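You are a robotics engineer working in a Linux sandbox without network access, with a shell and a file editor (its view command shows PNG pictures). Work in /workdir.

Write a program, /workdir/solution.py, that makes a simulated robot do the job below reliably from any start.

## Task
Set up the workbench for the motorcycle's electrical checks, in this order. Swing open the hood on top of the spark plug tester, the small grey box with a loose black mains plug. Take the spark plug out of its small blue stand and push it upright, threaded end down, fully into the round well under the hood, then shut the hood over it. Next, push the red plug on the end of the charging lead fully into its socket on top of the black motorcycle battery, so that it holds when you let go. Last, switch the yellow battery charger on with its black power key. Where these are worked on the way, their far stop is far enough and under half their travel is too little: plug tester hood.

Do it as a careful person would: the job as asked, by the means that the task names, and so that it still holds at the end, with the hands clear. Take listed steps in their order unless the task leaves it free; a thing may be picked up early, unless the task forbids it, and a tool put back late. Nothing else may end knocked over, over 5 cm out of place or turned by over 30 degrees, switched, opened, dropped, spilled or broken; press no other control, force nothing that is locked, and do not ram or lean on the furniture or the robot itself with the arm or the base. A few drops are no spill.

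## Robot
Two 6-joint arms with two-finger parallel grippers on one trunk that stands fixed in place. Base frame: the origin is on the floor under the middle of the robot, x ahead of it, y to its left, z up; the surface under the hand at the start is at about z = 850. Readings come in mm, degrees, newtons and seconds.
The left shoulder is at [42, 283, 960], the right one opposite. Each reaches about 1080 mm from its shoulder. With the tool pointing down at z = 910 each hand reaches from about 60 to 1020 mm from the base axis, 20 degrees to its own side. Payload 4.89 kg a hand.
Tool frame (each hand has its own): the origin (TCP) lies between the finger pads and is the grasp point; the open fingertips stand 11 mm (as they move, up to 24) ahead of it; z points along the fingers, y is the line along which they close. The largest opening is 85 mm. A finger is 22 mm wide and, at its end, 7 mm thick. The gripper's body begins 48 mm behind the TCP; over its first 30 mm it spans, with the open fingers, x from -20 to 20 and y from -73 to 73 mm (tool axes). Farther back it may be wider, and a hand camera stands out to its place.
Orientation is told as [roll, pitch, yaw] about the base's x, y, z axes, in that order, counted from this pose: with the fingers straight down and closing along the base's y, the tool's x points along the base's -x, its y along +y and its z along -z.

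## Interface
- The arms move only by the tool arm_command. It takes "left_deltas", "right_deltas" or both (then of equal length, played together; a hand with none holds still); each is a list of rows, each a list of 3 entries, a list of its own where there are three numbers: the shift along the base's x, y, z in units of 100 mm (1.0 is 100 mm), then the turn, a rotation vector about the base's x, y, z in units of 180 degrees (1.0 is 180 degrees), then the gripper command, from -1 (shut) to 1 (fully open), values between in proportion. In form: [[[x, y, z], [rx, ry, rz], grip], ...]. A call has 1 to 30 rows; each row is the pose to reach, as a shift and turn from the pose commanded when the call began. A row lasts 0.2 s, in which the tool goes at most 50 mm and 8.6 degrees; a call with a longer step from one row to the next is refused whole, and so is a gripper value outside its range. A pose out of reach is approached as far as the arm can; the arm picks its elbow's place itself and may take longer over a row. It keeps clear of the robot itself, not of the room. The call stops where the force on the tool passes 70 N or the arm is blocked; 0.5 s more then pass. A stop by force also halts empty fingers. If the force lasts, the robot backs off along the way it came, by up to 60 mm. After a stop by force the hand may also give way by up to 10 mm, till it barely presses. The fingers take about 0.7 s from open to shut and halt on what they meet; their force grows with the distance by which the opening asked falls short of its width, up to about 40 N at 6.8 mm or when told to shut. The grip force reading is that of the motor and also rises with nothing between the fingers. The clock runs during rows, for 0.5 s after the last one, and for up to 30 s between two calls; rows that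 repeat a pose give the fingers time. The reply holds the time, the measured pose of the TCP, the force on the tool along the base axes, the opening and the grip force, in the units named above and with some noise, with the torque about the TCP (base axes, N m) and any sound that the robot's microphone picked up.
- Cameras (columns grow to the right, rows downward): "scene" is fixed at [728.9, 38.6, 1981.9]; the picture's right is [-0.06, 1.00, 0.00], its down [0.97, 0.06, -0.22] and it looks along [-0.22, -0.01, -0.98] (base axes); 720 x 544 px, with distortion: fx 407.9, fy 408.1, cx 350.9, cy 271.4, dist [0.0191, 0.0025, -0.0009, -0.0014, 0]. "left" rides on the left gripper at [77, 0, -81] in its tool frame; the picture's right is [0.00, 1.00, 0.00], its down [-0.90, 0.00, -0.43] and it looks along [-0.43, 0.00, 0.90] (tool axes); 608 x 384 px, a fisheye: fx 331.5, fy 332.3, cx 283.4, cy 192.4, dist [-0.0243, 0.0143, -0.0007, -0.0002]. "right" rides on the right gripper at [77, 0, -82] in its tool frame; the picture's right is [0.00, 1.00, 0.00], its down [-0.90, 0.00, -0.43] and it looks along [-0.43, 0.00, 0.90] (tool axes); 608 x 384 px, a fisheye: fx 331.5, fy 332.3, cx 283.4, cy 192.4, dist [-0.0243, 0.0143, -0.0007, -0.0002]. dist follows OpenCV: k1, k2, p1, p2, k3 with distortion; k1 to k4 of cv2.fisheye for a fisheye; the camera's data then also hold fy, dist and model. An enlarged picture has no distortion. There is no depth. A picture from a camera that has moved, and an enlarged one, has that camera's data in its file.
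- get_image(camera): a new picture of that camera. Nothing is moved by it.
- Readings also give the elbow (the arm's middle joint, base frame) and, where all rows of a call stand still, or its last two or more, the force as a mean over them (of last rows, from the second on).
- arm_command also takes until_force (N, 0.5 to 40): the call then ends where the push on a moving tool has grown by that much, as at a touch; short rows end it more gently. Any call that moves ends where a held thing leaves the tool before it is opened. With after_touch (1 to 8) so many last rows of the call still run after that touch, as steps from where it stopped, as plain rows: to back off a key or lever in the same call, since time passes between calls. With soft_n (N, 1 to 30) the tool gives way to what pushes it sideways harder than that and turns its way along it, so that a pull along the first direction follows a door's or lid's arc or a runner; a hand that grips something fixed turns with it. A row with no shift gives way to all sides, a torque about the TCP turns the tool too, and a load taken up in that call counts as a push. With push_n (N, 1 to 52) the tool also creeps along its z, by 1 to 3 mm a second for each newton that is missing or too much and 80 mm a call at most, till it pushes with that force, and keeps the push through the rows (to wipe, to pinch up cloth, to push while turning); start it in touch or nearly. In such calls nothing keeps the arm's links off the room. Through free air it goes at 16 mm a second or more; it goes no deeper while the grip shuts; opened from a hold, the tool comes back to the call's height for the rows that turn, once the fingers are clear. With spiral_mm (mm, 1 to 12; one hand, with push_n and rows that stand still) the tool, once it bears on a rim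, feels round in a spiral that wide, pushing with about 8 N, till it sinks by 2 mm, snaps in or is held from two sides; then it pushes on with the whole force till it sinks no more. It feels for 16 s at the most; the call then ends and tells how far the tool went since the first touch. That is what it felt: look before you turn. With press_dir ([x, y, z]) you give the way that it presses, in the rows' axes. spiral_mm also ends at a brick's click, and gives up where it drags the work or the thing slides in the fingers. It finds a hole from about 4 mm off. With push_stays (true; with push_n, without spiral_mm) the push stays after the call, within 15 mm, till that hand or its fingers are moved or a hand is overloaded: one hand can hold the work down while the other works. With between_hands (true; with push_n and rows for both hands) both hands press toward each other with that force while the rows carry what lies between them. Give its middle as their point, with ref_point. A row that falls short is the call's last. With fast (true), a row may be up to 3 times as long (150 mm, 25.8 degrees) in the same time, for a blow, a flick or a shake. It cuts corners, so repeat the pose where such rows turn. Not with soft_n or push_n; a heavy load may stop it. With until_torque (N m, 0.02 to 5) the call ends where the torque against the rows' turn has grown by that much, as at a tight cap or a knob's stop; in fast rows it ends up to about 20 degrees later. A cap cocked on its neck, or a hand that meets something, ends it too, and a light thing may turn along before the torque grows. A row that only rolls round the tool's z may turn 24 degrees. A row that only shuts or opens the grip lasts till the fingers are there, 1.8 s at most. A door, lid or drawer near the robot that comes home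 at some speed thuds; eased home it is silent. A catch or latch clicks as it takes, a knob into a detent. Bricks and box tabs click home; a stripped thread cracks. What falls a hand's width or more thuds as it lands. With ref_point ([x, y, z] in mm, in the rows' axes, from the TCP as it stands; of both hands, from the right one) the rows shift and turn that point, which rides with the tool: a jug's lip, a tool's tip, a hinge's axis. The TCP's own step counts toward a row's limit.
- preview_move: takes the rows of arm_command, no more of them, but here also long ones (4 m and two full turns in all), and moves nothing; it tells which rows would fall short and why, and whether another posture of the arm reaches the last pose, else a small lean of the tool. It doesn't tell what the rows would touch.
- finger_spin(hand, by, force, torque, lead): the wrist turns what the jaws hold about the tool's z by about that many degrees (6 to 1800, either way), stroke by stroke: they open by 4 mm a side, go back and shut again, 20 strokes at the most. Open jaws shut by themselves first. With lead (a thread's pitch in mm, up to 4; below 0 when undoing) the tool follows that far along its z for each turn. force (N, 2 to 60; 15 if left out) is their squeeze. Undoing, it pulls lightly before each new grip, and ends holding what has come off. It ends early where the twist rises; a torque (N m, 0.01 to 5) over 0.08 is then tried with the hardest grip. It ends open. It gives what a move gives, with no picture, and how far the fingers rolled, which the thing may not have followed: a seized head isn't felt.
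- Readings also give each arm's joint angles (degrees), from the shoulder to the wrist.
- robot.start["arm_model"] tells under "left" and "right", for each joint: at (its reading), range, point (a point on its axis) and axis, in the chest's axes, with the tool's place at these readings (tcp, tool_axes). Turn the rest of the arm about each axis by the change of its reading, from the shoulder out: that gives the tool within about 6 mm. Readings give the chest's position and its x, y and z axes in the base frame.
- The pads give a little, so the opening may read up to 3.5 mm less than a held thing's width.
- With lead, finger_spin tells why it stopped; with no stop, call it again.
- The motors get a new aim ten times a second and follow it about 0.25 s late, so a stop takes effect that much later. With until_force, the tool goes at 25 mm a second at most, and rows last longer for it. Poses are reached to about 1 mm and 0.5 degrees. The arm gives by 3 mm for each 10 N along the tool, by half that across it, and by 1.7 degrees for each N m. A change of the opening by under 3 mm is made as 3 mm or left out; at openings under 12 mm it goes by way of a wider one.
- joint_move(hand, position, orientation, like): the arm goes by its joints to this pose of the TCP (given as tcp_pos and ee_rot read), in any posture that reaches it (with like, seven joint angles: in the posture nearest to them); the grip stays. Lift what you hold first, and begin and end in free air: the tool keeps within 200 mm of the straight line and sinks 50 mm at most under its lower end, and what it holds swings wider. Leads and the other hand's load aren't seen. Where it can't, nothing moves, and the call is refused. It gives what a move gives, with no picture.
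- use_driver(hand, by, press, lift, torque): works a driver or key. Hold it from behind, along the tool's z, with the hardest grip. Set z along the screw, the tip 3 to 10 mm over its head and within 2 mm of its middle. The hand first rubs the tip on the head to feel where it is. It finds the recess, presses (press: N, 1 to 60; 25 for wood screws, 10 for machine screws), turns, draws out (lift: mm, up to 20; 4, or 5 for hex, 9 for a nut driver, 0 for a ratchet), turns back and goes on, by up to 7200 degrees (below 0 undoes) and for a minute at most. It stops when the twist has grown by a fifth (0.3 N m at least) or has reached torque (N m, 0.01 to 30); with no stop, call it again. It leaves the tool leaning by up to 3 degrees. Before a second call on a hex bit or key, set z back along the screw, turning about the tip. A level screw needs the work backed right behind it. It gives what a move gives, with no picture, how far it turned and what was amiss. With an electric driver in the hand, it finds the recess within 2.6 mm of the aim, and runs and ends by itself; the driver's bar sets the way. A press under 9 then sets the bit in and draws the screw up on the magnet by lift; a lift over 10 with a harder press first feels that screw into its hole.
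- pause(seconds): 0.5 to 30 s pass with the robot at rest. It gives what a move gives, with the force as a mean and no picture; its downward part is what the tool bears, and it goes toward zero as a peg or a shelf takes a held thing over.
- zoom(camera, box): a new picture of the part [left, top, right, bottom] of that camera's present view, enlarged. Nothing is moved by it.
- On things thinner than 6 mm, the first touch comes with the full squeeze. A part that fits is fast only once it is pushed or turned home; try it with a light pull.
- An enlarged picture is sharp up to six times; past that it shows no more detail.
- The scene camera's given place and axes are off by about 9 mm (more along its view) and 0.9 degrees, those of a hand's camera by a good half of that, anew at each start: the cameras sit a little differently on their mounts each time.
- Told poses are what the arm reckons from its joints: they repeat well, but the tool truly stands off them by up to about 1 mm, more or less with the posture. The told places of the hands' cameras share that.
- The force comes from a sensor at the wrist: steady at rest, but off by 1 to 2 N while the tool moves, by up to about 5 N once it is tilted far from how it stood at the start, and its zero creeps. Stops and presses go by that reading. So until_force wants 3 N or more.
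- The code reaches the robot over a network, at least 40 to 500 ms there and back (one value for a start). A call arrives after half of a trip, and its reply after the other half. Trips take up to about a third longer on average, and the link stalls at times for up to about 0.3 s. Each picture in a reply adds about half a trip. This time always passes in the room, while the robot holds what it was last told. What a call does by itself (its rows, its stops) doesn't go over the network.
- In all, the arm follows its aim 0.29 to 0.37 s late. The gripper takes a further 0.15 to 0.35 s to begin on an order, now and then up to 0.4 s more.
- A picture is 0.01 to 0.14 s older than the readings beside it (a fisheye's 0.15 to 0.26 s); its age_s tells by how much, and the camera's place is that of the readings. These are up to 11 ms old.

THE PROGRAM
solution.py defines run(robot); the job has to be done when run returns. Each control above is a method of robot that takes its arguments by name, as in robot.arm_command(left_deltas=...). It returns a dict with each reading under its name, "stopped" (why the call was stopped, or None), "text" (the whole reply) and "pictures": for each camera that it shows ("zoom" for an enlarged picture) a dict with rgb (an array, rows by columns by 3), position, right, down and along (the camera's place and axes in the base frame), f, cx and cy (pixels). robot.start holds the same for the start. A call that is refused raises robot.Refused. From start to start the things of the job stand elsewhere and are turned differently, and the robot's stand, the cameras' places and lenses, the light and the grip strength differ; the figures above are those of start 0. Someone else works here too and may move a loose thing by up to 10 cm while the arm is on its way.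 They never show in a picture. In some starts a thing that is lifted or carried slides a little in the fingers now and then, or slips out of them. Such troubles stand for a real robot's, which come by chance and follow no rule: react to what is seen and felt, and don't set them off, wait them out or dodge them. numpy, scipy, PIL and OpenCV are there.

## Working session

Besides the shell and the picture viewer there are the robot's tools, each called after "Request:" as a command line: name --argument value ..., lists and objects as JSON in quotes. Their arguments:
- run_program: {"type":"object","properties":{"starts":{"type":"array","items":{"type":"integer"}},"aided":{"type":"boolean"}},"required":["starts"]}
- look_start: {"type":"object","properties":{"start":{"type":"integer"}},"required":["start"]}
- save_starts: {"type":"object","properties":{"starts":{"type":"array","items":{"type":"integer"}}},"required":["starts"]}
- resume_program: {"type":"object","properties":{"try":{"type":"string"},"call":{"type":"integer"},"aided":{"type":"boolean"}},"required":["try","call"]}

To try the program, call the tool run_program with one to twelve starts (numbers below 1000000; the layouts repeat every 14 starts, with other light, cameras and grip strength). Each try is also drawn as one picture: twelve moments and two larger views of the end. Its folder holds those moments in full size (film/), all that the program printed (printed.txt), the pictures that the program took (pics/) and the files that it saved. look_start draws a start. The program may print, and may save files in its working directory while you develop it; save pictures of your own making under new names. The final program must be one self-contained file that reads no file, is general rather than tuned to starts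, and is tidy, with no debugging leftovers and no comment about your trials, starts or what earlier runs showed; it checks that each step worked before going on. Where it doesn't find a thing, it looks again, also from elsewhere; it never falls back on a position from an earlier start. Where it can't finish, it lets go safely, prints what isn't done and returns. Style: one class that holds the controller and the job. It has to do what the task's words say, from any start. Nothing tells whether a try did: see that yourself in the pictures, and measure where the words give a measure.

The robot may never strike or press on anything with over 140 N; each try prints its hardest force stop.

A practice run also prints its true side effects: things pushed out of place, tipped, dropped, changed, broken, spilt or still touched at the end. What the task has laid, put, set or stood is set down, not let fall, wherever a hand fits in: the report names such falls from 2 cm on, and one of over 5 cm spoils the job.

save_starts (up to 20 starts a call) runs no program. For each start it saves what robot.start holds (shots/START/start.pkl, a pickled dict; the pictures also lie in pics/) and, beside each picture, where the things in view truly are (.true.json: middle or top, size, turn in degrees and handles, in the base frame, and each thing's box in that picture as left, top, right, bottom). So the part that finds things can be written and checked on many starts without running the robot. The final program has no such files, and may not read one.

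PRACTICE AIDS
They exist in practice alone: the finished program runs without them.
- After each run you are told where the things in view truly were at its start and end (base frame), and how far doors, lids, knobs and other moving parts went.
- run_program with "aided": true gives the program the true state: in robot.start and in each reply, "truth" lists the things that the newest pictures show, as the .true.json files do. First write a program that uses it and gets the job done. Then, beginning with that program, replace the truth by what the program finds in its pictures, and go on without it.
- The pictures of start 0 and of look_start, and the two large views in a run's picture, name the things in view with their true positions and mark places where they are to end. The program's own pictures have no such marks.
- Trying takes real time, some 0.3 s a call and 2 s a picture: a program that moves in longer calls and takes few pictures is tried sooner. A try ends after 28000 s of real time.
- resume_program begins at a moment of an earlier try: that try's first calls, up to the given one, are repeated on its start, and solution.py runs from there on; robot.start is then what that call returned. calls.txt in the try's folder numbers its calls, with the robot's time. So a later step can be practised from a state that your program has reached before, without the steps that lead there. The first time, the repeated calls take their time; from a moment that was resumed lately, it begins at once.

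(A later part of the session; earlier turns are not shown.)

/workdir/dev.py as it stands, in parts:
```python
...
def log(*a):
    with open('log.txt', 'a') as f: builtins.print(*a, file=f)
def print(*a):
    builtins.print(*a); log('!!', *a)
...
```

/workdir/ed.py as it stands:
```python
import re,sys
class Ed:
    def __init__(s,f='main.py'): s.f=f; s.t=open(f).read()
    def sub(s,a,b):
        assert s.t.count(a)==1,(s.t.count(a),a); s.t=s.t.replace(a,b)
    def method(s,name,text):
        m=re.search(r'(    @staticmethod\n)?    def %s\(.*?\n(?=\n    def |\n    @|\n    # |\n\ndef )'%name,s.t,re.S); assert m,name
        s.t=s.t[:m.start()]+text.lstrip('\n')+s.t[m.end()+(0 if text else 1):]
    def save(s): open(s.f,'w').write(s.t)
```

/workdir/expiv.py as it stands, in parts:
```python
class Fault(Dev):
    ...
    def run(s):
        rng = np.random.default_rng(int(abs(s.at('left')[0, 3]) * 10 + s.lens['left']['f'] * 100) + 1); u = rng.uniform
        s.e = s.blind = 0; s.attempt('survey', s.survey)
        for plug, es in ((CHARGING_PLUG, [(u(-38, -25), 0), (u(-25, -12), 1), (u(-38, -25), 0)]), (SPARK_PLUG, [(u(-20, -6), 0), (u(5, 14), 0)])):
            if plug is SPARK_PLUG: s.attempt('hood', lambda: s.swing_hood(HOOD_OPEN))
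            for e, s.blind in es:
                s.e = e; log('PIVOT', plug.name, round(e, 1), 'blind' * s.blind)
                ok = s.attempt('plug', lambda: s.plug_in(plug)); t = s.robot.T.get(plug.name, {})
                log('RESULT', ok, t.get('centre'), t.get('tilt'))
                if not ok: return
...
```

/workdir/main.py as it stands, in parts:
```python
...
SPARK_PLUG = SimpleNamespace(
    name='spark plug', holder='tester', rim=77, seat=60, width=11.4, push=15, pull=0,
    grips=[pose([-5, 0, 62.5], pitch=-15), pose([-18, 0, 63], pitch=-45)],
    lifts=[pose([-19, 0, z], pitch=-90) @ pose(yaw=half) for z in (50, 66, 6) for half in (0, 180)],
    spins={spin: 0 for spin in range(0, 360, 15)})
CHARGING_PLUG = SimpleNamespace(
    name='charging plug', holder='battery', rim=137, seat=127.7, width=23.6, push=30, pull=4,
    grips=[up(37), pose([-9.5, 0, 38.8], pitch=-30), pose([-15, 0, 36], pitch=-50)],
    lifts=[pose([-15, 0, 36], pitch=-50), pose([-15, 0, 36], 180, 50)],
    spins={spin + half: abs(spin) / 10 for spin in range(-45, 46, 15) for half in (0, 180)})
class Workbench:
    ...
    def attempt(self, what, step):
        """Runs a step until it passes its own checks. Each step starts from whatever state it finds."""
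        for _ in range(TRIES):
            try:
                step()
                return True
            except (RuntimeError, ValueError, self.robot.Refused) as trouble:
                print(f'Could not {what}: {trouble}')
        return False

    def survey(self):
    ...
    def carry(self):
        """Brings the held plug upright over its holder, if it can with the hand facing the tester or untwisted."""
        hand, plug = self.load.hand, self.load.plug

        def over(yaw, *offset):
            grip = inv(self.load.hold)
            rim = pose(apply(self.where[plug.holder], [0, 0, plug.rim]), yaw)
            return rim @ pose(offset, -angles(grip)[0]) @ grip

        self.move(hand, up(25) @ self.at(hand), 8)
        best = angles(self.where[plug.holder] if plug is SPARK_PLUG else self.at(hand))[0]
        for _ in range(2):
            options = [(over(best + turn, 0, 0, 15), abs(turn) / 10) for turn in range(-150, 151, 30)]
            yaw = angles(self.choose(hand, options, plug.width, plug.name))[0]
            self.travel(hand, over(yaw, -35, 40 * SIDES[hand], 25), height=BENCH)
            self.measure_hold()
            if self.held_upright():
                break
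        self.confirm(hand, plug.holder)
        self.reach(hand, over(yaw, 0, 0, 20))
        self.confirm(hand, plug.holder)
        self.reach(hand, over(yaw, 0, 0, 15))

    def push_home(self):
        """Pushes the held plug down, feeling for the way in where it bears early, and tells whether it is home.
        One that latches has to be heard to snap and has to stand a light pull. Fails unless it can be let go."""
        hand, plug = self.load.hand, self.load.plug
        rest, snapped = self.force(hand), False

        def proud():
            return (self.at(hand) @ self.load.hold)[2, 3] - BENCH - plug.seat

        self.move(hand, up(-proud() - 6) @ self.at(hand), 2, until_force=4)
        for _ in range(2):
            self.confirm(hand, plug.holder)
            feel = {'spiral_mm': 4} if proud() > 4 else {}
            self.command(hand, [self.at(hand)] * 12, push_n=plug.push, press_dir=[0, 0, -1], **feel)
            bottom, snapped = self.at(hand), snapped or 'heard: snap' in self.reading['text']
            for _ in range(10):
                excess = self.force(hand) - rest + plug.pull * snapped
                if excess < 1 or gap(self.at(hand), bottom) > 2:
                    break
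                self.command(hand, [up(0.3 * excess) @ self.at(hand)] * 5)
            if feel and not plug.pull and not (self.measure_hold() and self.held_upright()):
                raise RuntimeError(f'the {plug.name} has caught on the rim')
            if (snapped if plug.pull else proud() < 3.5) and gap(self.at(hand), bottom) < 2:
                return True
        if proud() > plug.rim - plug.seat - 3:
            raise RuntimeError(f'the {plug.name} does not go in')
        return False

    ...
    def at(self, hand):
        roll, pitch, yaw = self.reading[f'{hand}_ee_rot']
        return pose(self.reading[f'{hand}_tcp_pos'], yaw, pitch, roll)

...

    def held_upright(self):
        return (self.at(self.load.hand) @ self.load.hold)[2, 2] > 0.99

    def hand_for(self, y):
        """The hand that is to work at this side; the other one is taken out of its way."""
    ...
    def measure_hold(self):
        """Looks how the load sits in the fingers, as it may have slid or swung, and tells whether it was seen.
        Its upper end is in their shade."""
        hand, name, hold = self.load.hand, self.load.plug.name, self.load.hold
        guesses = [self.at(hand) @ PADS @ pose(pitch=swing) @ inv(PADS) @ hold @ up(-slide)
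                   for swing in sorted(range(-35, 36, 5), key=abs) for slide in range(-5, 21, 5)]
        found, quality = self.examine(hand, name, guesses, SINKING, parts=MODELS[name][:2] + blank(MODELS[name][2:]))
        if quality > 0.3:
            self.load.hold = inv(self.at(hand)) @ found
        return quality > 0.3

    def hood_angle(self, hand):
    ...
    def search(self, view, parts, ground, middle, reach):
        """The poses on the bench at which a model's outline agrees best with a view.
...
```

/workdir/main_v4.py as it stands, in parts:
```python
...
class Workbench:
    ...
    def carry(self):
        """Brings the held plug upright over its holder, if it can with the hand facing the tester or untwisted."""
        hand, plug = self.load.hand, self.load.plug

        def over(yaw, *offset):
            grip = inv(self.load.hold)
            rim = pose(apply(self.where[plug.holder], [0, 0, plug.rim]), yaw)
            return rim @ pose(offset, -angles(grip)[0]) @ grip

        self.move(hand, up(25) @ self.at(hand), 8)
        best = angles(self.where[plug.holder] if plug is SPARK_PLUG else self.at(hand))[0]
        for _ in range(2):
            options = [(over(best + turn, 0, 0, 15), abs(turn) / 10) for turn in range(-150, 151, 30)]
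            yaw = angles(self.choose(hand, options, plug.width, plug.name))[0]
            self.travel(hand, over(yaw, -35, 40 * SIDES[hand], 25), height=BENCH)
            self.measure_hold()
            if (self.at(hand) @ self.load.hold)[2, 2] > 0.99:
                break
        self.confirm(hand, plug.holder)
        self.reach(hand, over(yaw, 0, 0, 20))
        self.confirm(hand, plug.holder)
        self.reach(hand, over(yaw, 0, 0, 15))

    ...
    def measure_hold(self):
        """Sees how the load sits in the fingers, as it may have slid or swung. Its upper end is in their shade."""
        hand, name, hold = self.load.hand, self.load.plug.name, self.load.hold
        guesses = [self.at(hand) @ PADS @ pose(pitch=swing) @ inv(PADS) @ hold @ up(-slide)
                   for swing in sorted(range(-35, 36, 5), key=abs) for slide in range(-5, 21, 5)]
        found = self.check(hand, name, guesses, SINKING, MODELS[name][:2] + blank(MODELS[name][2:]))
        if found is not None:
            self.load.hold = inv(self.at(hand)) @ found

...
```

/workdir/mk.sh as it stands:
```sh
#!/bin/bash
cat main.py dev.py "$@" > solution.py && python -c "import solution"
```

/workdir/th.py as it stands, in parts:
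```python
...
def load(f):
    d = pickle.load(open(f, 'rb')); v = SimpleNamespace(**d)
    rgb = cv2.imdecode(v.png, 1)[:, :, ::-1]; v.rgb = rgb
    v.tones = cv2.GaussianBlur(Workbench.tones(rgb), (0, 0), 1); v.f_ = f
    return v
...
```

```bash
cd /workdir && python - <<'E'
from ed import Ed
e=Ed()
e.sub('''            if feel and not plug.pull and not (self.measure_hold() and self.held_upright()):
                raise RuntimeError(f'the {plug.name} has caught on the rim')
''','')
e.sub('''                return True
        if proud() > plug.rim - plug.seat - 3:
            raise RuntimeError(f'the {plug.name} does not go in')
        return False
''','''                return True
            if proud() > 6:
                raise RuntimeError(f'the {plug.name} does not go in')
        return False
''')
e.sub('''            if self.held_upright():
''','''            if (self.at(hand) @ self.load.hold)[2, 2] > 0.99:
''')
e.sub('''    def held_upright(self):
        return (self.at(self.load.hand) @ self.load.hold)[2, 2] > 0.99

''','')
e.sub('''        return quality > 0.3
''','')
e.sub('''        """Looks how the load sits in the fingers, as it may have slid or swung, and tells whether it was seen.
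        Its upper end is in their shade."""
''','''        """Sees how the load sits in the fingers, as it may have slid or swung. Its upper end is in their shade."""
''')
e.save()
t=open('expiv.py').read()
t=t.replace("((CHARGING_PLUG, [(u(-38, -25), 0), (u(-25, -12), 1), (u(-38, -25), 0)]), (SPARK_PLUG, [(u(-20, -6), 0), (u(5, 14), 0)]))","((CHARGING_PLUG, [(u(-25, -12), 1)]), (SPARK_PLUG, [(u(-16, -8), 1), (u(8, 14), 1), (u(6, 14), 0)]))")
open('expiv2.py','w').write(t)
E
diff main_v4.py main.py; ./mk.sh expiv2.py
```

```text
278a279,280
>         if found is not None and gap(found, seat) > 3:
>             found = self.measure(hand, plug.name, found)
378,379c380,381
<         if proud() > plug.rim - plug.seat - 3:
<             raise RuntimeError(f'the {plug.name} does not go in')
---
>             if proud() > 6:
>                 raise RuntimeError(f'the {plug.name} does not go in')
625c627
<     def check(self, camera, name, guesses, give, parts=None):
---
>     def check(self, camera, name, guesses, give):
627c629
<         found, quality = self.examine(camera, name, guesses, give, parts=parts)
---
>         found, quality = self.examine(camera, name, guesses, give)
660,661c662,663
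<         found = self.check(hand, name, guesses, SINKING, MODELS[name][:2] + blank(MODELS[name][2:]))
<         if found is not None:
---
>         found, quality = self.examine(hand, name, guesses, SINKING, parts=MODELS[name][:2] + blank(MODELS[name][2:]))
>         if quality > 0.3:
```

Request:
run_program --starts '[2004,2007,1,6,8,11]' --aided true

```text
start 2004: the program ran to its end; ended at 784 s after 474 calls; force stops 0; side effects: none; picture: runs/040_start2004/film.png
truly, at the start (base frame, mm): plug tester hood middle [385.0, -100.0, 973.0], turned to -0.0 degrees (shut 0.0, open 80.0); spark plug middle [420.0, 143.0, 896.0], turned -90.0 degrees; motorcycle battery middle [690.0, 87.0, 921.0], turned -179.0 degrees; charger power key middle [935.0, 58.0, 924.0], slid to -0.0 (shut 0.0, open 2.0); plug test key middle [310.0, -149.0, 911.0], slid to -0.0 (shut 0.0, open 2.0); spark plug tester middle [364.0, -100.0, 889.0], turned -90.0 degrees; spark plug tester cord middle [391.0, -209.0, 868.0]; spark plug tester plug middle [440.0, -250.0, 871.0], turned -90.0 degrees
truly, at the end (base frame, mm): plug tester hood middle [489.0, -100.0, 975.0], turned to 80.0 degrees (shut 0.0, open 80.0); spark plug middle [399.0, -100.0, 951.0], turned -104.0 degrees; plug tester well top [400.0, -100.0, 910.0], turned -90.0 degrees; motorcycle battery middle [690.0, 87.0, 921.0], turned -179.0 degrees; charger power key middle [935.0, 58.0, 924.0], slid to -0.0 (shut 0.0, open 2.0); high tension contact middle [510.0, -100.0, 963.0], slid to -0.0 (shut 0.0, open 5.0); spark plug tester middle [364.0, -100.0, 889.0], turned -90.0 degrees; plug test key middle [310.0, -149.0, 911.0], slid to -0.0 (shut 0.0, open 2.0); spark plug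 tester cord middle [391.0, -209.0, 868.0]; spark plug tester plug middle [440.0, -250.0, 871.0], turned -90.0 degrees; sponge middle [530.0, -255.0, 866.0]; spark plug stand middle [420.0, 120.0, 861.0], turned -90.0 degrees; wire brush middle [625.0, -160.0, 870.0], turned -90.0 degrees; spanner middle [580.0, 70.0, 854.0], turned -90.0 degrees; charging plug middle [691.0, 87.0, 993.0], turned -85.0 degrees; front sprocket middle [700.0, -120.0, 854.0], turned -90.0 degrees
truly, parts that move: plug tester hood turns from 0 (shut) to 80 (open) degrees: -0 at the start, -0 to 80 on the way, 80 at the end; charger power key slides from 0 (shut) to 2 (open) mm: -0 at the start, -0 to -0 on the way, -0 at the end; plug test key slides from 0 (shut) to 2 (open) mm: -0 at the start, -0 to -0 on the way, -0 at the end; press ram slides from 0 (shut) to 36 (open) mm: 0 at the start, 0 to 0 on the way, 0 at the end; bronze bush slides from 0 (shut) to 26 (open) mm: 0 at the start, 0 to 0 on the way, 0 at the end; bath start key slides from 0 (shut) to 2 (open) mm: -0 at the start, -0 to -0 on the way, -0 at the end; bath timer dial turns from 0 (shut) to 90 (open) degrees: 0 at the start, 0 to 0 on the way, 0 at the end; charger voltage slider slides from 0 (shut) to 24 (open) mm: 24 at the start, 24 to 24 on the way, 24 at the end
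Could not plug: the charging plug does not sit fully in the battery
Could not plug: the fingers stand at 18 mm instead of 11
Could not plug: the spark plug does not go in

start 2007: the program ran to its end; ended at 566 s after 382 calls; force stops 0; side effects: none; picture: runs/040_start2007/film.png
truly, at the start (base frame, mm): plug tester hood middle [385.0, -50.0, 973.0], turned to -0.0 degrees (shut 0.0, open 80.0); spark plug middle [420.0, 193.0, 896.0], turned -90.0 degrees; plug tester well top [400.0, -50.0, 910.0], turned -90.0 degrees; motorcycle battery middle [657.0, 165.0, 921.0], turned 88.0 degrees; charger power key middle [935.0, 108.0, 924.0], slid to -0.0 (shut 0.0, open 2.0); plug test key middle [310.0, -99.0, 911.0], slid to -0.0 (shut 0.0, open 2.0); spark plug tester middle [364.0, -50.0, 889.0], turned -90.0 degrees; spark plug tester cord middle [391.0, -159.0, 868.0]; spark plug tester plug middle [440.0, -200.0, 871.0], turned -90.0 degrees; spark plug stand middle [420.0, 170.0, 861.0], turned -90.0 degrees; sponge middle [530.0, -205.0, 866.0]; copper paste tin middle [525.0, 260.0, 863.0], turned -90.0 degrees
truly, at the end (base frame, mm): plug tester hood middle [489.0, -50.0, 975.0], turned to 80.0 degrees (shut 0.0, open 80.0); spark plug middle [401.0, -50.0, 951.0], turned -91.0 degrees; plug tester well top [400.0, -50.0, 910.0], turned -90.0 degrees; motorcycle battery middle [657.0, 165.0, 921.0], turned 88.0 degrees; charger power key middle [935.0, 108.0, 924.0], slid to -0.0 (shut 0.0, open 2.0); high tension contact middle [510.0, -50.0, 963.0], slid to -0.0 (shut 0.0, open 5.0); spark plug tester middle [364.0, -50.0, 889.0], turned -90.0 degrees; plug test key middle [310.0, -99.0, 911.0], slid to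 -0.0 (shut 0.0, open 2.0); spark plug tester cord middle [391.0, -159.0, 868.0]; spark plug tester plug middle [440.0, -200.0, 871.0], turned -90.0 degrees; sponge middle [530.0, -205.0, 866.0]; wire brush middle [625.0, -110.0, 870.0], turned -90.0 degrees; spark plug stand middle [420.0, 170.0, 861.0], turned -90.0 degrees; spanner middle [580.0, 120.0, 854.0], turned -90.0 degrees; charging plug middle [658.0, 165.0, 994.0], turned -89.0 degrees; front sprocket middle [700.0, -70.0, 854.0], turned -90.0 degrees
truly, parts that move: plug tester hood turns from 0 (shut) to 80 (open) degrees: -0 at the start, -0 to 80 on the way, 80 at the end; charger power key slides from 0 (shut) to 2 (open) mm: -0 at the start, -0 to -0 on the way, -0 at the end; plug test key slides from 0 (shut) to 2 (open) mm: -0 at the start, -0 to -0 on the way, -0 at the end; bronze bush slides from 0 (shut) to 26 (open) mm: 0 at the start, 0 to 0 on the way, 0 at the end; press ram slides from 0 (shut) to 36 (open) mm: 0 at the start, 0 to 0 on the way, 0 at the end; press lever turns from 0 (shut) to 114 (open) degrees: 0 at the start, 0 to 0 on the way, 0 at the end; bath timer dial turns from 0 (shut) to 90 (open) degrees: 0 at the start, 0 to 0 on the way, 0 at the end; bath start key slides from 0 (shut) to 2 (open) mm: -0 at the start, -0 to -0 on the way, -0 at the end
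Could not plug: the charging plug does not sit fully in the battery

start 1: the program ran to its end; ended at 553 s after 363 calls; force stops 0; side effects: bath lid is still touched; picture: runs/040_start1/film.png
truly, at the start (base frame, mm): plug tester hood middle [385.0, -50.0, 973.0], turned to -0.0 degrees (shut 0.0, open 80.0); spark plug middle [420.0, 193.0, 896.0], turned -90.0 degrees; plug tester well top [400.0, -50.0, 910.0], turned -90.0 degrees; motorcycle battery middle [684.0, 176.0, 921.0], turned 89.0 degrees; charger power key middle [935.0, 108.0, 924.0], slid to -0.0 (shut 0.0, open 2.0); plug test key middle [310.0, -99.0, 911.0], slid to -0.0 (shut 0.0, open 2.0); spark plug tester plug middle [440.0, -200.0, 871.0], turned -90.0 degrees; spark plug tester middle [364.0, -50.0, 889.0], turned -90.0 degrees; spark plug tester cord middle [391.0, -159.0, 868.0]; sponge middle [530.0, -205.0, 866.0]; wire brush middle [625.0, -110.0, 870.0], turned -90.0 degrees; float bowl middle [700.0, -178.0, 867.0], turned -80.0 degrees; front sprocket middle [700.0, -70.0, 854.0], turned -90.0 degrees; spark plug stand middle [420.0, 170.0, 861.0], turned -90.0 degrees; copper paste tin middle [525.0, 260.0, 863.0], turned -90.0 degrees; spanner middle [580.0, 120.0, 854.0], turned -90.0 degrees
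truly, at the end (base frame, mm): plug tester hood middle [385.0, -50.0, 973.0], turned to -0.0 degrees (shut 0.0, open 80.0); spark plug middle [420.0, 193.0, 896.0], turned -90.0 degrees; plug tester well top [400.0, -50.0, 910.0], turned -90.0 degrees; motorcycle battery middle [684.0, 176.0, 921.0], turned 89.0 degrees; charger power key middle [935.0, 108.0, 924.0], slid to -0.0 (shut 0.0, open 2.0); bath timer dial middle [812.0, -105.0, 914.0], turned to 0.0 degrees (shut 0.0, open 90.0); ultrasonic bath lid middle [926.0, -180.0, 1005.0], turned to -0.0 degrees (shut 0.0, open 100.0); bath start key middle [815.0, -265.0, 906.0], slid to -0.0 (shut 0.0, open 2.0); ultrasonic bath middle [898.0, -180.0, 925.0], turned -90.0 degrees; float bowl middle [700.0, -178.0, 867.0], turned -80.0 degrees; brake piston middle [735.0, -250.0, 865.0], turned -90.0 degrees; front sprocket middle [700.0, -70.0, 854.0], turned -90.0 degrees; wire brush middle [625.0, -110.0, 870.0], turned -90.0 degrees; brake pad middle [740.0, -325.0, 855.0], turned -90.0 degrees; sponge middle [530.0, -205.0, 866.0]; ultrasonic bath cord middle [1081.0, -330.0, 894.0]
truly, parts that move: plug tester hood turns from 0 (shut) to 80 (open) degrees: -0 at the start, -0 to -0 on the way, -0 at the end; charger power key slides from 0 (shut) to 2 (open) mm: -0 at the start, -0 to -0 on the way, -0 at the end; plug test key slides from 0 (shut) to 2 (open) mm: -0 at the start, -0 to -0 on the way, -0 at the end; bronze bush slides from 0 (shut) to 26 (open) mm: 0 at the start, 0 to 0 on the way, 0 at the end; press ram slides from 0 (shut) to 36 (open) mm: 0 at the start, 0 to 0 on the way, 0 at the end; press lever turns from 0 (shut) to 114 (open) degrees: 0 at the start, 0 to 0 on the way, 0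 at the end; bath timer dial turns from 0 (shut) to 90 (open) degrees: 0 at the start, 0 to 0 on the way, 0 at the end; bath start key slides from 0 (shut) to 2 (open) mm: -0 at the start, -0 to -0 on the way, -0 at the end
Could not plug: the charging plug does not sit fully in the battery
Could not plug: something is in the way
Could not plug: something is in the way
Could not plug: something is in the way
Could not plug: something is in the way
Could not plug: something is in the way
Could not plug: something is in the way
Could not plug: something is in the way

start 6: the program ran to its end; ended at 659 s after 412 calls; force stops 0; side effects: none; picture: runs/040_start6/film.png
truly, at the start (base frame, mm): plug tester hood middle [385.0, -50.0, 973.0], turned to -0.0 degrees (shut 0.0, open 80.0); spark plug middle [420.0, 193.0, 896.0], turned -90.0 degrees; plug tester well top [400.0, -50.0, 910.0], turned -90.0 degrees; motorcycle battery middle [697.0, 158.0, 921.0], turned -91.0 degrees; charger power key middle [935.0, 108.0, 924.0], slid to -0.0 (shut 0.0, open 2.0); plug test key middle [310.0, -99.0, 911.0], slid to -0.0 (shut 0.0, open 2.0); copper paste tin middle [525.0, 260.0, 863.0], turned -90.0 degrees; spark plug tester middle [364.0, -50.0, 889.0], turned -90.0 degrees; spark plug tester plug middle [440.0, -200.0, 871.0], turned -90.0 degrees; spark plug tester cord middle [391.0, -159.0, 868.0]; radiator cap middle [635.0, 330.0, 856.0], turned -90.0 degrees; bronze bush middle [720.0, 350.0, 890.0], slid to 0.0 (shut 0.0, open 26.0); spark plug stand middle [420.0, 170.0, 861.0], turned -90.0 degrees
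truly, at the end (base frame, mm): plug tester hood middle [489.0, -51.0, 975.0], turned to 80.0 degrees (shut 0.0, open 80.0); spark plug middle [401.0, -51.0, 951.0], turned -81.0 degrees; plug tester well top [400.0, -50.0, 910.0], turned -90.0 degrees; motorcycle battery middle [697.0, 158.0, 921.0], turned -91.0 degrees; charger power key middle [935.0, 108.0, 924.0], slid to -0.0 (shut 0.0, open 2.0); high tension contact middle [510.0, -51.0, 963.0], slid to -0.0 (shut 0.0, open 5.0); spark plug tester middle [364.0, -50.0, 889.0], turned -90.0 degrees; plug test key middle [310.0, -99.0, 911.0], slid to -0.0 (shut 0.0, open 2.0); spark plug tester cord middle [391.0, -159.0, 868.0]; spark plug tester plug middle [440.0, -200.0, 871.0], turned -90.0 degrees; sponge middle [530.0, -205.0, 866.0]; spark plug stand middle [420.0, 170.0, 861.0], turned -90.0 degrees; wire brush middle [625.0, -110.0, 870.0], turned -90.0 degrees; spanner middle [580.0, 120.0, 854.0], turned -90.0 degrees; front sprocket middle [700.0, -70.0, 854.0], turned -90.0 degrees; charging plug middle [698.0, 158.0, 993.0], turned -92.0 degrees
truly, parts that move: plug tester hood turns from 0 (shut) to 80 (open) degrees: -0 at the start, -0 to 80 on the way, 80 at the end; charger power key slides from 0 (shut) to 2 (open) mm: -0 at the start, -0 to -0 on the way, -0 at the end; plug test key slides from 0 (shut) to 2 (open) mm: -0 at the start, -0 to -0 on the way, -0 at the end; bronze bush slides from 0 (shut) to 26 (open) mm: 0 at the start, 0 to 0 on the way, 0 at the end; press ram slides from 0 (shut) to 36 (open) mm: 0 at the start, 0 to 0 on the way, 0 at the end; press lever turns from 0 (shut) to 114 (open) degrees: 0 at the start, 0 to 0 on the way, 0 at the end; bath timer dial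 turns from 0 (shut) to 90 (open) degrees: 0 at the start, 0 to 0 on the way, 0 at the end; bath start key slides from 0 (shut) to 2 (open) mm: -0 at the start, -0 to -0 on the way, -0 at the end
Could not plug: the place is out of reach
Could not plug: the spark plug does not go in
Could not plug: the spark plug does not go in

start 8: the program ran to its end; ended at 756 s after 469 calls; force stops 0; side effects: none; picture: runs/040_start8/film.png
truly, at the start (base frame, mm): plug tester hood middle [385.0, 0.0, 973.0], turned to -0.0 degrees (shut 0.0, open 80.0); spark plug middle [420.0, 242.0, 896.0], turned -90.0 degrees; plug tester well top [400.0, 0.0, 910.0], turned -90.0 degrees; motorcycle battery middle [681.0, 233.0, 921.0], turned -103.0 degrees; charger power key middle [935.0, 158.0, 924.0], slid to -0.0 (shut 0.0, open 2.0); plug test key middle [310.0, -49.0, 911.0], slid to -0.0 (shut 0.0, open 2.0); spark plug tester middle [364.0, 0.0, 889.0], turned -90.0 degrees; spark plug tester plug middle [440.0, -150.0, 871.0], turned -90.0 degrees; spark plug tester cord middle [391.0, -109.0, 868.0]; copper paste tin middle [525.0, 310.0, 863.0], turned -90.0 degrees; sponge middle [530.0, -155.0, 866.0]; spark plug stand middle [420.0, 220.0, 861.0], turned -90.0 degrees
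truly, at the end (base frame, mm): plug tester hood middle [490.0, -1.0, 975.0], turned to 80.0 degrees (shut 0.0, open 80.0); spark plug middle [400.0, -1.0, 951.0], turned -75.0 degrees; plug tester well top [401.0, -1.0, 910.0], turned -90.0 degrees; motorcycle battery middle [681.0, 233.0, 921.0], turned -103.0 degrees; charger power key middle [935.0, 158.0, 924.0], slid to -0.0 (shut 0.0, open 2.0); high tension contact middle [511.0, -1.0, 963.0], slid to -0.0 (shut 0.0, open 5.0); spark plug tester middle [365.0, -1.0, 889.0], turned -90.0 degrees; plug test key middle [311.0, -49.0, 911.0], slid to -0.0 (shut 0.0, open 2.0); spark plug tester cord middle [391.0, -109.0, 868.0]; spark plug tester plug middle [440.0, -150.0, 871.0], turned -90.0 degrees; sponge middle [530.0, -155.0, 866.0]; wire brush middle [625.0, -60.0, 870.0], turned -90.0 degrees; spark plug stand middle [420.0, 220.0, 861.0], turned -90.0 degrees; spanner middle [580.0, 170.0, 854.0], turned -90.0 degrees; charging plug middle [682.0, 233.0, 993.0], turned -89.0 degrees; front sprocket middle [700.0, -20.0, 854.0], turned -90.0 degrees
truly, parts that move: plug tester hood turns from 0 (shut) to 80 (open) degrees: -0 at the start, -0 to 80 on the way, 80 at the end; charger power key slides from 0 (shut) to 2 (open) mm: -0 at the start, -0 to -0 on the way, -0 at the end; plug test key slides from 0 (shut) to 2 (open) mm: -0 at the start, -0 to -0 on the way, -0 at the end; bronze bush slides from 0 (shut) to 26 (open) mm: 0 at the start, 0 to 0 on the way, 0 at the end; press ram slides from 0 (shut) to 36 (open) mm: 0 at the start, 0 to 0 on the way, 0 at the end; press lever turns from 0 (shut) to 114 (open) degrees: 0 at the start, 0 to 0 on the way, 0 at the end; bath timer dial turns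 from 0 (shut) to 90 (open) degrees: 0 at the start, 0 to 0 on the way, 0 at the end; bath start key slides from 0 (shut) to 2 (open) mm: -0 at the start, -0 to -0 on the way, -0 at the end
Could not plug: the charging plug does not sit fully in the battery
Could not plug: the spark plug does not go in
Could not plug: the spark plug does not go in

start 11: the program ran to its end; ended at 641 s after 429 calls; force stops 0; side effects: none; picture: runs/040_start11/film.png
truly, at the start (base frame, mm): plug tester hood middle [385.0, -50.0, 973.0], turned to -0.0 degrees (shut 0.0, open 80.0); spark plug middle [420.0, 192.0, 896.0], turned -90.0 degrees; motorcycle battery middle [685.0, 150.0, 921.0], turned -178.0 degrees; charger power key middle [935.0, 108.0, 924.0], slid to -0.0 (shut 0.0, open 2.0); plug test key middle [310.0, -99.0, 911.0], slid to -0.0 (shut 0.0, open 2.0); spark plug tester plug middle [440.0, -200.0, 871.0], turned -90.0 degrees; spark plug tester middle [364.0, -50.0, 889.0], turned -90.0 degrees; spark plug tester cord middle [391.0, -159.0, 868.0]; sponge middle [530.0, -205.0, 866.0]; wire brush middle [625.0, -110.0, 870.0], turned -90.0 degrees; spark plug stand middle [420.0, 170.0, 861.0], turned -90.0 degrees; copper paste tin middle [525.0, 260.0, 863.0], turned -90.0 degrees; float bowl middle [700.0, -178.0, 867.0], turned -80.0 degrees; front sprocket middle [700.0, -70.0, 854.0], turned -90.0 degrees; spanner middle [580.0, 120.0, 854.0], turned -90.0 degrees
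truly, at the end (base frame, mm): plug tester hood middle [489.0, -51.0, 975.0], turned to 80.0 degrees (shut 0.0, open 80.0); spark plug middle [399.0, -50.0, 951.0], turned -76.0 degrees; plug tester well top [400.0, -50.0, 910.0], turned -90.0 degrees; motorcycle battery middle [685.0, 150.0, 921.0], turned -178.0 degrees; charger power key middle [935.0, 108.0, 924.0], slid to -0.0 (shut 0.0, open 2.0); high tension contact middle [510.0, -51.0, 963.0], slid to -0.0 (shut 0.0, open 5.0); spark plug tester middle [364.0, -50.0, 889.0], turned -90.0 degrees; plug test key middle [310.0, -99.0, 911.0], slid to -0.0 (shut 0.0, open 2.0); spark plug tester cord middle [391.0, -159.0, 868.0]; spark plug tester plug middle [440.0, -200.0, 871.0], turned -90.0 degrees; sponge middle [530.0, -205.0, 866.0]; spark plug stand middle [420.0, 170.0, 861.0], turned -90.0 degrees; wire brush middle [625.0, -110.0, 870.0], turned -90.0 degrees; spanner middle [580.0, 120.0, 854.0], turned -90.0 degrees; charging plug middle [686.0, 150.0, 993.0], turned -88.0 degrees; front sprocket middle [700.0, -70.0, 854.0], turned -90.0 degrees
truly, parts that move: plug tester hood turns from 0 (shut) to 80 (open) degrees: -0 at the start, -0 to 80 on the way, 80 at the end; charger power key slides from 0 (shut) to 2 (open) mm: -0 at the start, -0 to -0 on the way, -0 at the end; plug test key slides from 0 (shut) to 2 (open) mm: -0 at the start, -0 to -0 on the way, -0 at the end; bronze bush slides from 0 (shut) to 26 (open) mm: 0 at the start, 0 to 0 on the way, 0 at the end; press ram slides from 0 (shut) to 36 (open) mm: 0 at the start, 0 to 0 on the way, 0 at the end; press lever turns from 0 (shut) to 114 (open) degrees: 0 at the start, 0 to 0 on the way, 0 at the end; bath timer dial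 turns from 0 (shut) to 90 (open) degrees: 0 at the start, 0 to 0 on the way, 0 at the end; bath start key slides from 0 (shut) to 2 (open) mm: -0 at the start, -0 to -0 on the way, -0 at the end
Could not plug: the charging plug does not sit fully in the battery
Could not plug: the spark plug does not go in
```

```bash
cd /workdir && sed -n 14,125p runs/040_start1/log.txt | cut -c1-190
```

```text
  matches 15 915
calib right [  7.7   3.4 -17.7] [-0.2  0.5 -0.2] [0.95, 0.95]
PIVOT charging plug -18.5 blind
== #62 plug
  v24 #70 check l battery q0.98  [684.2 176.5 850. ] [-90.8   0.    0. ] err [0.2 0.5]
 v23 spot l battery 6.7s True
  v25 #72 check l charging plug q0.17 NO [684.1 176.6 971.3] [-103.5    0.1    0.2] err [-65.9 141.6 121.3] tilt 0
  v27 #78 check l charging plug q0.89  [750.1  35.5 851.5] [-1.4 -0.5  0. ] err [-0.   0.5  1.5] tilt 0
 v26 spot l charging plug 8.5s True
  v29 #84 measure charging plug q0.82 [750.3  35.7 850.1] [-1.4  0.   0. ] tilt 0 err [0.3 0.7 0.1] tilt 0 -90.0
  choose left [746.9  32.4 886.4] [ 43.6 -18.5   0. ] clear 23.7
  v30 #91 check l charging plug q0.92  [750.2  35.6 850.1] [-3.8 -0.   0.1] err [0.2 0.6 0.1] tilt 0
  choose left [ 684.1  176.6 1038.8] [43.6 -0.1  0.2] clear 15.1
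  v31 #100 check l battery q0.97  [684.2 175.9 850. ] [-90.9   0.    0. ] err [ 0.2 -0.1]
  v32 #103 check l battery q0.93  [683.9 176.1 850.6] [-90.9   0.    0. ] err [-0.1  0.1]
   #105 l [ 684.6  175.8 1023.6] [ 0.4 -0.2 43.6] F [-0.6  0.   0.3] w 23.7  stopped in row 11 (left hand): touch; the commanded pose now lies on t
  v33 #107 check l battery q0.95  [684.  176.  850.6] [-91.   0.   0.] err [0. 0.]
   #108 l [ 686.7  178.7 1016.7] [ 1.  -2.  43.6] F [-3.6 -0.7  0.6] w 23.7 PUSH stopped in row 12 (left hand): it sank and bears again, or is held fro
  v34 #112 check l battery q0.94  [683.8 176.1 850.6] [-90.9   0.    0. ] err [-0.2  0.1]
   #113 l [ 686.5  178.6 1016.6] [ 0.7 -2.3 43.6] F [-7.4  1.2 29.5] w 23.1 PUSH 
   TRUTH False [686.0, 178.0, 995.0] 15
  v35 #125 check l battery q0.73  [684.  176.3 851.1] [-90.9   0.    0. ] err [0.  0.3]
  v36 #127 check l charging plug q0.31 NO [684.1 177.3 986.3] [ 1.5  0.3 -1.3] err [-1.8 -0.4  6.2] tilt 15
!! Could not plug: the charging plug does not sit fully in the battery
  v38 #133 check l battery q0.71  [684.3 176.1 850. ] [-90.8   0.    0. ] err [0.3 0.1]
 v37 spot l battery 7.4s True
  v39 #135 check l charging plug q0.40 NO [684.4 177.2 984.5] [ 0.6  0.2 -1.5] err [-1.6 -0.4  4.5] tilt 15
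  v41 #141 check l charging plug q0.49  [763.9 -65.6 987.5] [-0.9  4.   1.6] err [  79.  -244.     7.4] tilt 15
  v42 #143 check l charging plug q0.19 NO [716.3 -50.1 884.3] [125.8  49.4  -5.3] err [  22.6 -219.8 -101. ] tilt 15
 v40 spot l charging plug 11.8s False
  v44 #149 check s charging plug q0.74  [ 843.7 -192.2  950.1] [-66.3  86.  112.2] err [ 142.8 -370.6  -45.3] tilt 15
 v43 spot s charging plug 9.5s True
  v46 #155 check r charging plug q0.21 NO [ 886.3 -197.1  862.5] [  3.3 -21.5  -1.3] err [ 194.8 -375.  -118.6] tilt 15
  v47 #157 check r charging plug q0.78  [ 800.3 -188.9  935.2] [ 48.3  85.7 -43.2] err [ 113.9 -351.9  -59. ] tilt 15
 v45 spot r charging plug 12.1s True
  v49 #163 measure charging plug q0.49 [ 811.2 -188.3  908.8] [95.3 67.8  1. ] tilt 68 err [ 124.1 -352.4  -80.5] tilt 15 -87.0
  choose right [ 809.3 -160.7  936.3] [94.5 17.8  0.4] clear 152.2
  v50 #169 check r charging plug q0.58  [ 812.2 -188.   908.8] [90.2 67.8  1. ] err [ 126.4 -352.1  -80.5] tilt 15
   #171 r [ 810.5 -160.2  987.3] [ 0.2 17.7 94.5] F [-1.3  0.5  1. ] w 37.2  stopped in row 3 (right hand): touch; the commanded pose now lies on t
!! Could not plug: something is in the way
  v52 #180 check l battery q0.71  [684.3 176.2 850. ] [-90.8   0.    0. ] err [0.3 0.2]
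 v51 spot l battery 6.8s True
  v53 #182 check l charging plug q0.40 NO [684.4 177.4 984.3] [ 0.4  0.2 -1.6] err [-1.6 -0.2  4.3] tilt 15
  v55 #190 check r charging plug q0.84  [ 802.2 -157.   926.9] [-12.8  78.9  78. ] err [ 115.9 -350.   -67.5] tilt 15
 v54 spot r charging plug 8.0s True
  v57 #196 measure charging plug q0.51 [ 808.9 -160.2  916.4] [ 11.2  39.3 103.5] tilt 100 err [ 123.5 -353.   -81.3] tilt 15 -87.0
  choose right [ 809.3 -198.4  924.6] [-82.5  50.2   7.6] clear 167.4
   #201 r [ 809.3 -198.   995.3] [  7.8  50.  -82. ] F [-0.6 -2.5  2.4] w 38.0  stopped in row 6 (right hand): touch; the commanded pose now lies on t
!! Could not plug: something is in the way
  v59 #210 check l battery q0.71  [684.6 176.4 850. ] [-90.8   0.    0. ] err [0.6 0.4]
 v58 spot l battery 6.9s True
  v60 #212 check l charging plug q0.40 NO [684.7 177.6 984.5] [ 0.4  0.2 -1.6] err [-1.3 -0.   4.5] tilt 15
  v62 #220 check r charging plug q0.83  [ 801.7 -156.   927.9] [ 12.9  81.4 101.9] err [ 116.  -349.   -67.5] tilt 15
 v61 spot r charging plug 7.2s True
  v64 #226 measure charging plug q0.53 [ 808.9 -160.1  917.2] [ 61.   76.8 148.7] tilt 101 err [ 123.7 -352.8  -80.8] tilt 15 -87.0
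  choose right [ 813.  -198.1  924.7] [-95.1  50.6 -12.5] clear 165.1
   #231 r [ 813.7 -198.  1006.1] [-12.7  50.7 -95.4] F [-0.6 -3.6  3. ] w 37.2  stopped in row 20 (right hand): touch; the commanded pose now lies on 
!! Could not plug: something is in the way
  v66 #241 check l battery q0.72  [684.5 176.1 850. ] [-90.8   0.    0. ] err [0.5 0.1]
 v65 spot l battery 6.9s True
  v67 #243 check l charging plug q0.41 NO [684.6 177.3 984.5] [ 0.4  0.2 -1.6] err [-1.4 -0.3  4.5] tilt 15
  v69 #251 check r charging plug q0.83  [ 801.8 -185.6  927.8] [ 13.3  82.  -77.6] err [ 115.6 -348.7  -66.7] tilt 15
 v68 spot r charging plug 7.9s True
  v71 #257 measure charging plug q0.53 [ 809.  -160.1  916.7] [ 62.1  76.9 149.9] tilt 101 err [ 123.7 -352.8  -81.2] tilt 15 -87.0
  choose right [ 809.2 -198.4  924.3] [ 99.7 -50.9 -10.4] clear 166.5
   #262 r [ 809.4 -198.1  994.2] [-10.5 -50.5  99.6] F [-1.2 -3.4  3.3] w 37.7  stopped in row 6 (right hand): touch; the commanded pose now lies on t
!! Could not plug: something is in the way
  v73 #272 check l battery q0.71  [684.7 176.1 850. ] [-90.9   0.    0. ] err [0.7 0.1]
 v72 spot l battery 6.0s True
  v74 #274 check l charging plug q0.41 NO [684.7 177.3 984.3] [ 0.3  0.2 -1.6] err [-1.2 -0.3  4.3] tilt 15
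  v76 #282 check r charging plug q0.84  [ 801.7 -156.3  927.9] [ 6.2 80.9 95.8] err [ 115.8 -349.3  -67.3] tilt 15
 v75 spot r charging plug 7.0s True
  v78 #288 measure charging plug q0.52 [ 809.  -160.2  916.6] [ 60.2  77.5 148.2] tilt 101 err [ 123.7 -352.9  -81.2] tilt 15 -87.0
  choose right [ 812.9 -198.2  924.6] [ 84.3 -50.   12.8] clear 165.1
   #292 r [ 813.4 -197.8 1005.4] [ 12.3 -50.   84.7] F [ 0.7 -3.3  2.6] w 38.0  stopped in row 21 (right hand): touch; the commanded pose now lies on 
!! Could not plug: something is in the way
  v80 #301 check l battery q0.72  [684.3 176.2 850. ] [-90.8   0.    0. ] err [0.3 0.2]
 v79 spot l battery 6.2s True
  v81 #303 check l charging plug q0.42 NO [684.4 177.3 984.6] [ 0.3  0.2 -1.5] err [-1.5 -0.3  4.6] tilt 15
  v83 #311 check r charging plug q0.84  [ 802.  -186.1  927.8] [ -9.   82.2 -98.5] err [ 116.2 -349.1  -67.5] tilt 15
 v82 spot r charging plug 8.2s True
  v85 #317 measure charging plug q0.53 [ 809.  -159.9  917.1] [ 64.2  75.4 151.4] tilt 103 err [ 123.9 -352.5  -81.2] tilt 15 -87.0
  choose right [ 805.7 -198.3  922.7] [-65.   48.6  33.7] clear 160.4
   #323 r [ 805.4 -198.3  973.9] [ 33.9  48.8 -64.6] F [-2.4 -2.9  1.5] w 38.0  stopped in row 9 (right hand): touch; the commanded pose now lies on t
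  v86 #325 check r charging plug q0.56  [ 813.4 -160.6  917.1] [ 64.8  75.4 151.4] err [ 128.4 -353.2  -81.2] tilt 15
   #326 r [ 805.5 -198.3  974.4] [ 34.   48.7 -64.6] F [-3.4 -2.3  1.9] w 38.0  stopped in row 2 (right hand): touch; the commanded pose now lies on t
!! Could not plug: something is in the way
  v88 #335 check l battery q0.72  [684.3 176.  850. ] [-90.8   0.    0. ] err [0.3 0. ]
 v87 spot l battery 5.6s True
  v89 #337 check l charging plug q0.41 NO [684.4 177.2 984.5] [ 0.4  0.2 -1.5] err [-1.5 -0.4  4.5] tilt 15
  v91 #345 check r charging plug q0.83  [ 801.8 -156.5  927.9] [ 2.7 79.8 92.4] err [ 115.9 -349.5  -67.2] tilt 15
 v90 spot r charging plug 6.8s True
  v93 #351 measure charging plug q0.50 [ 811.1 -189.1  910.6] [-138.2  -73.9   50. ] tilt 80 err [ 124.3 -352.3  -81.8] tilt 15 -87.0
  choose left [ 806.2 -156.5  931.4] [ 83.9  28.8 -14. ] clear 130.5
  v94 #360 check l charging plug q0.62  [ 811.5 -185.7  910.5] [-140.6  -74.    50.2] err [ 125.3 -349.   -81.8] tilt 15
   #362 l [ 806.  -152.6  980.6] [-14.4  28.6  83.8] F [ 0.8 -0.2 -0.7] w 38.0  stopped in row 3 (left hand): touch; the commanded pose now lies on th
!! Could not plug: something is in the way
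RESULT False [686.0, 178.0, 995.0] 15
```

View /workdir/runs/040_start1/film.png

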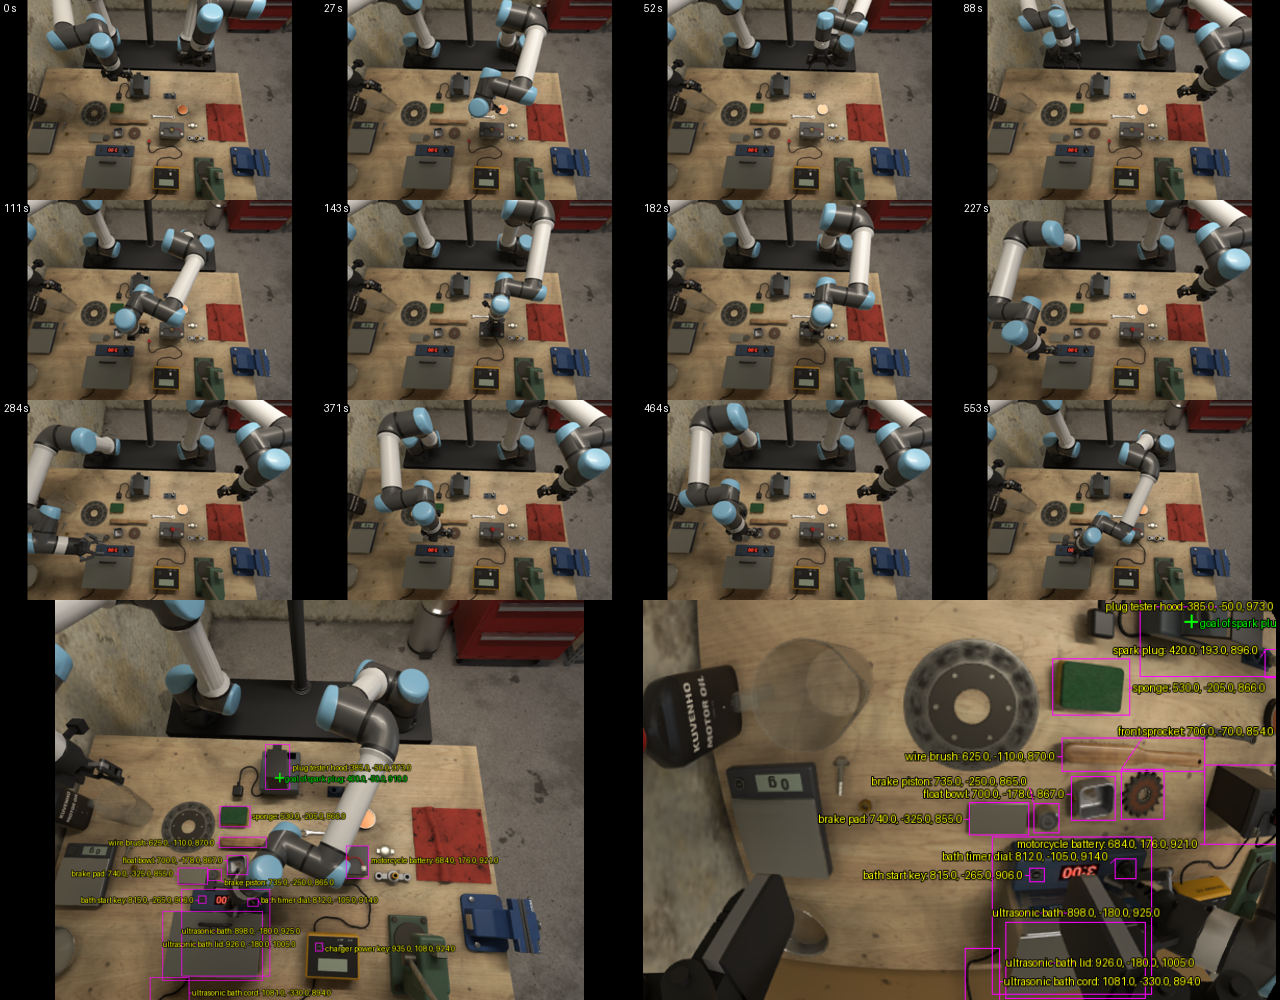

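```bash
cd /workdir && python - <<'E'
import glob,re
T=[];F=[]
for f in sorted(glob.glob('runs/0[2-4]*/log.txt')):
    for l in open(f):
        m=re.search(r'v(\d+) #\d+ measure (\w+) plug q([\d.]+).*err \[(.*?)\] tilt (\d+)',l)
        if m:
            e=[float(x) for x in m.group(4).split()]; n=sum(x*x for x in e)**.5
            (T if n<8 else F).append((m.group(2),float(m.group(3)),f.split('/')[1],int(m.group(1)),int(m.group(5)),round(n)))
for name in ('charging','spark'):
    t=sorted(x[1:] for x in T if x[0]==name); print(name,len(t),'lowest true',t[:14])
    print(' false',sorted((x[1:] for x in F if x[0]==name),reverse=True)[:16])
E
python show.py 040_start1 36 39 47 49 57 64 93 41
```

```text
charging 176 lowest true [(0.45, '024_start38', 92, 8, 2), (0.45, '024_start38', 106, 8, 1), (0.46, '024_start38', 99, 8, 2), (0.55, '035_start11', 40, 6, 1), (0.59, '024_start37', 96, 5, 2), (0.59, '035_start2007', 66, 8, 3), (0.59, '035_start3', 40, 5, 2), (0.59, '038_start11', 57, 1, 1), (0.6, '035_start1', 58, 7, 1), (0.61, '035_start2004', 49, 4, 2), (0.61, '038_start11', 46, 1, 1), (0.62, '035_start2007', 57, 4, 1), (0.63, '021_start32', 220, 3, 1), (0.63, '035_start1', 49, 4, 1)]
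 false [(0.53, '040_start1', 85, 15, 382), (0.53, '040_start1', 71, 15, 383), (0.53, '040_start1', 64, 15, 382), (0.52, '040_start1', 78, 15, 383), (0.51, '040_start1', 57, 15, 383), (0.5, '040_start1', 93, 15, 382), (0.49, '040_start1', 49, 15, 382)]
spark 203 lowest true [(0.38, '038_start2004', 625, 85, 2), (0.39, '038_start2004', 230, 85, 1), (0.39, '038_start2004', 717, 85, 1), (0.4, '038_start2004', 278, 85, 1), (0.4, '038_start2004', 454, 85, 1), (0.41, '038_start2004', 176, 85, 1), (0.41, '038_start2004', 328, 85, 1), (0.42, '038_start8', 102, 0, 2), (0.43, '022_start26', 161, 95, 3), (0.44, '022_start26', 65, 95, 3), (0.44, '022_start26', 95, 95, 3), (0.44, '022_start26', 101, 95, 4), (0.44, '022_start26', 176, 95, 4), (0.45, '022_start26', 54, 95, 5)]
 false [(0.49, '021_start35', 201, 0, 255), (0.47, '021_start32', 97, 0, 268), (0.37, '040_start8', 100, 0, 10), (0.35, '038_start2004', 598, 85, 37), (0.35, '038_start2004', 367, 85, 44), (0.34, '038_start2004', 504, 85, 45), (0.32, '038_start2004', 144, 85, 44), (0.3, '038_start2004', 548, 85, 44)]
```

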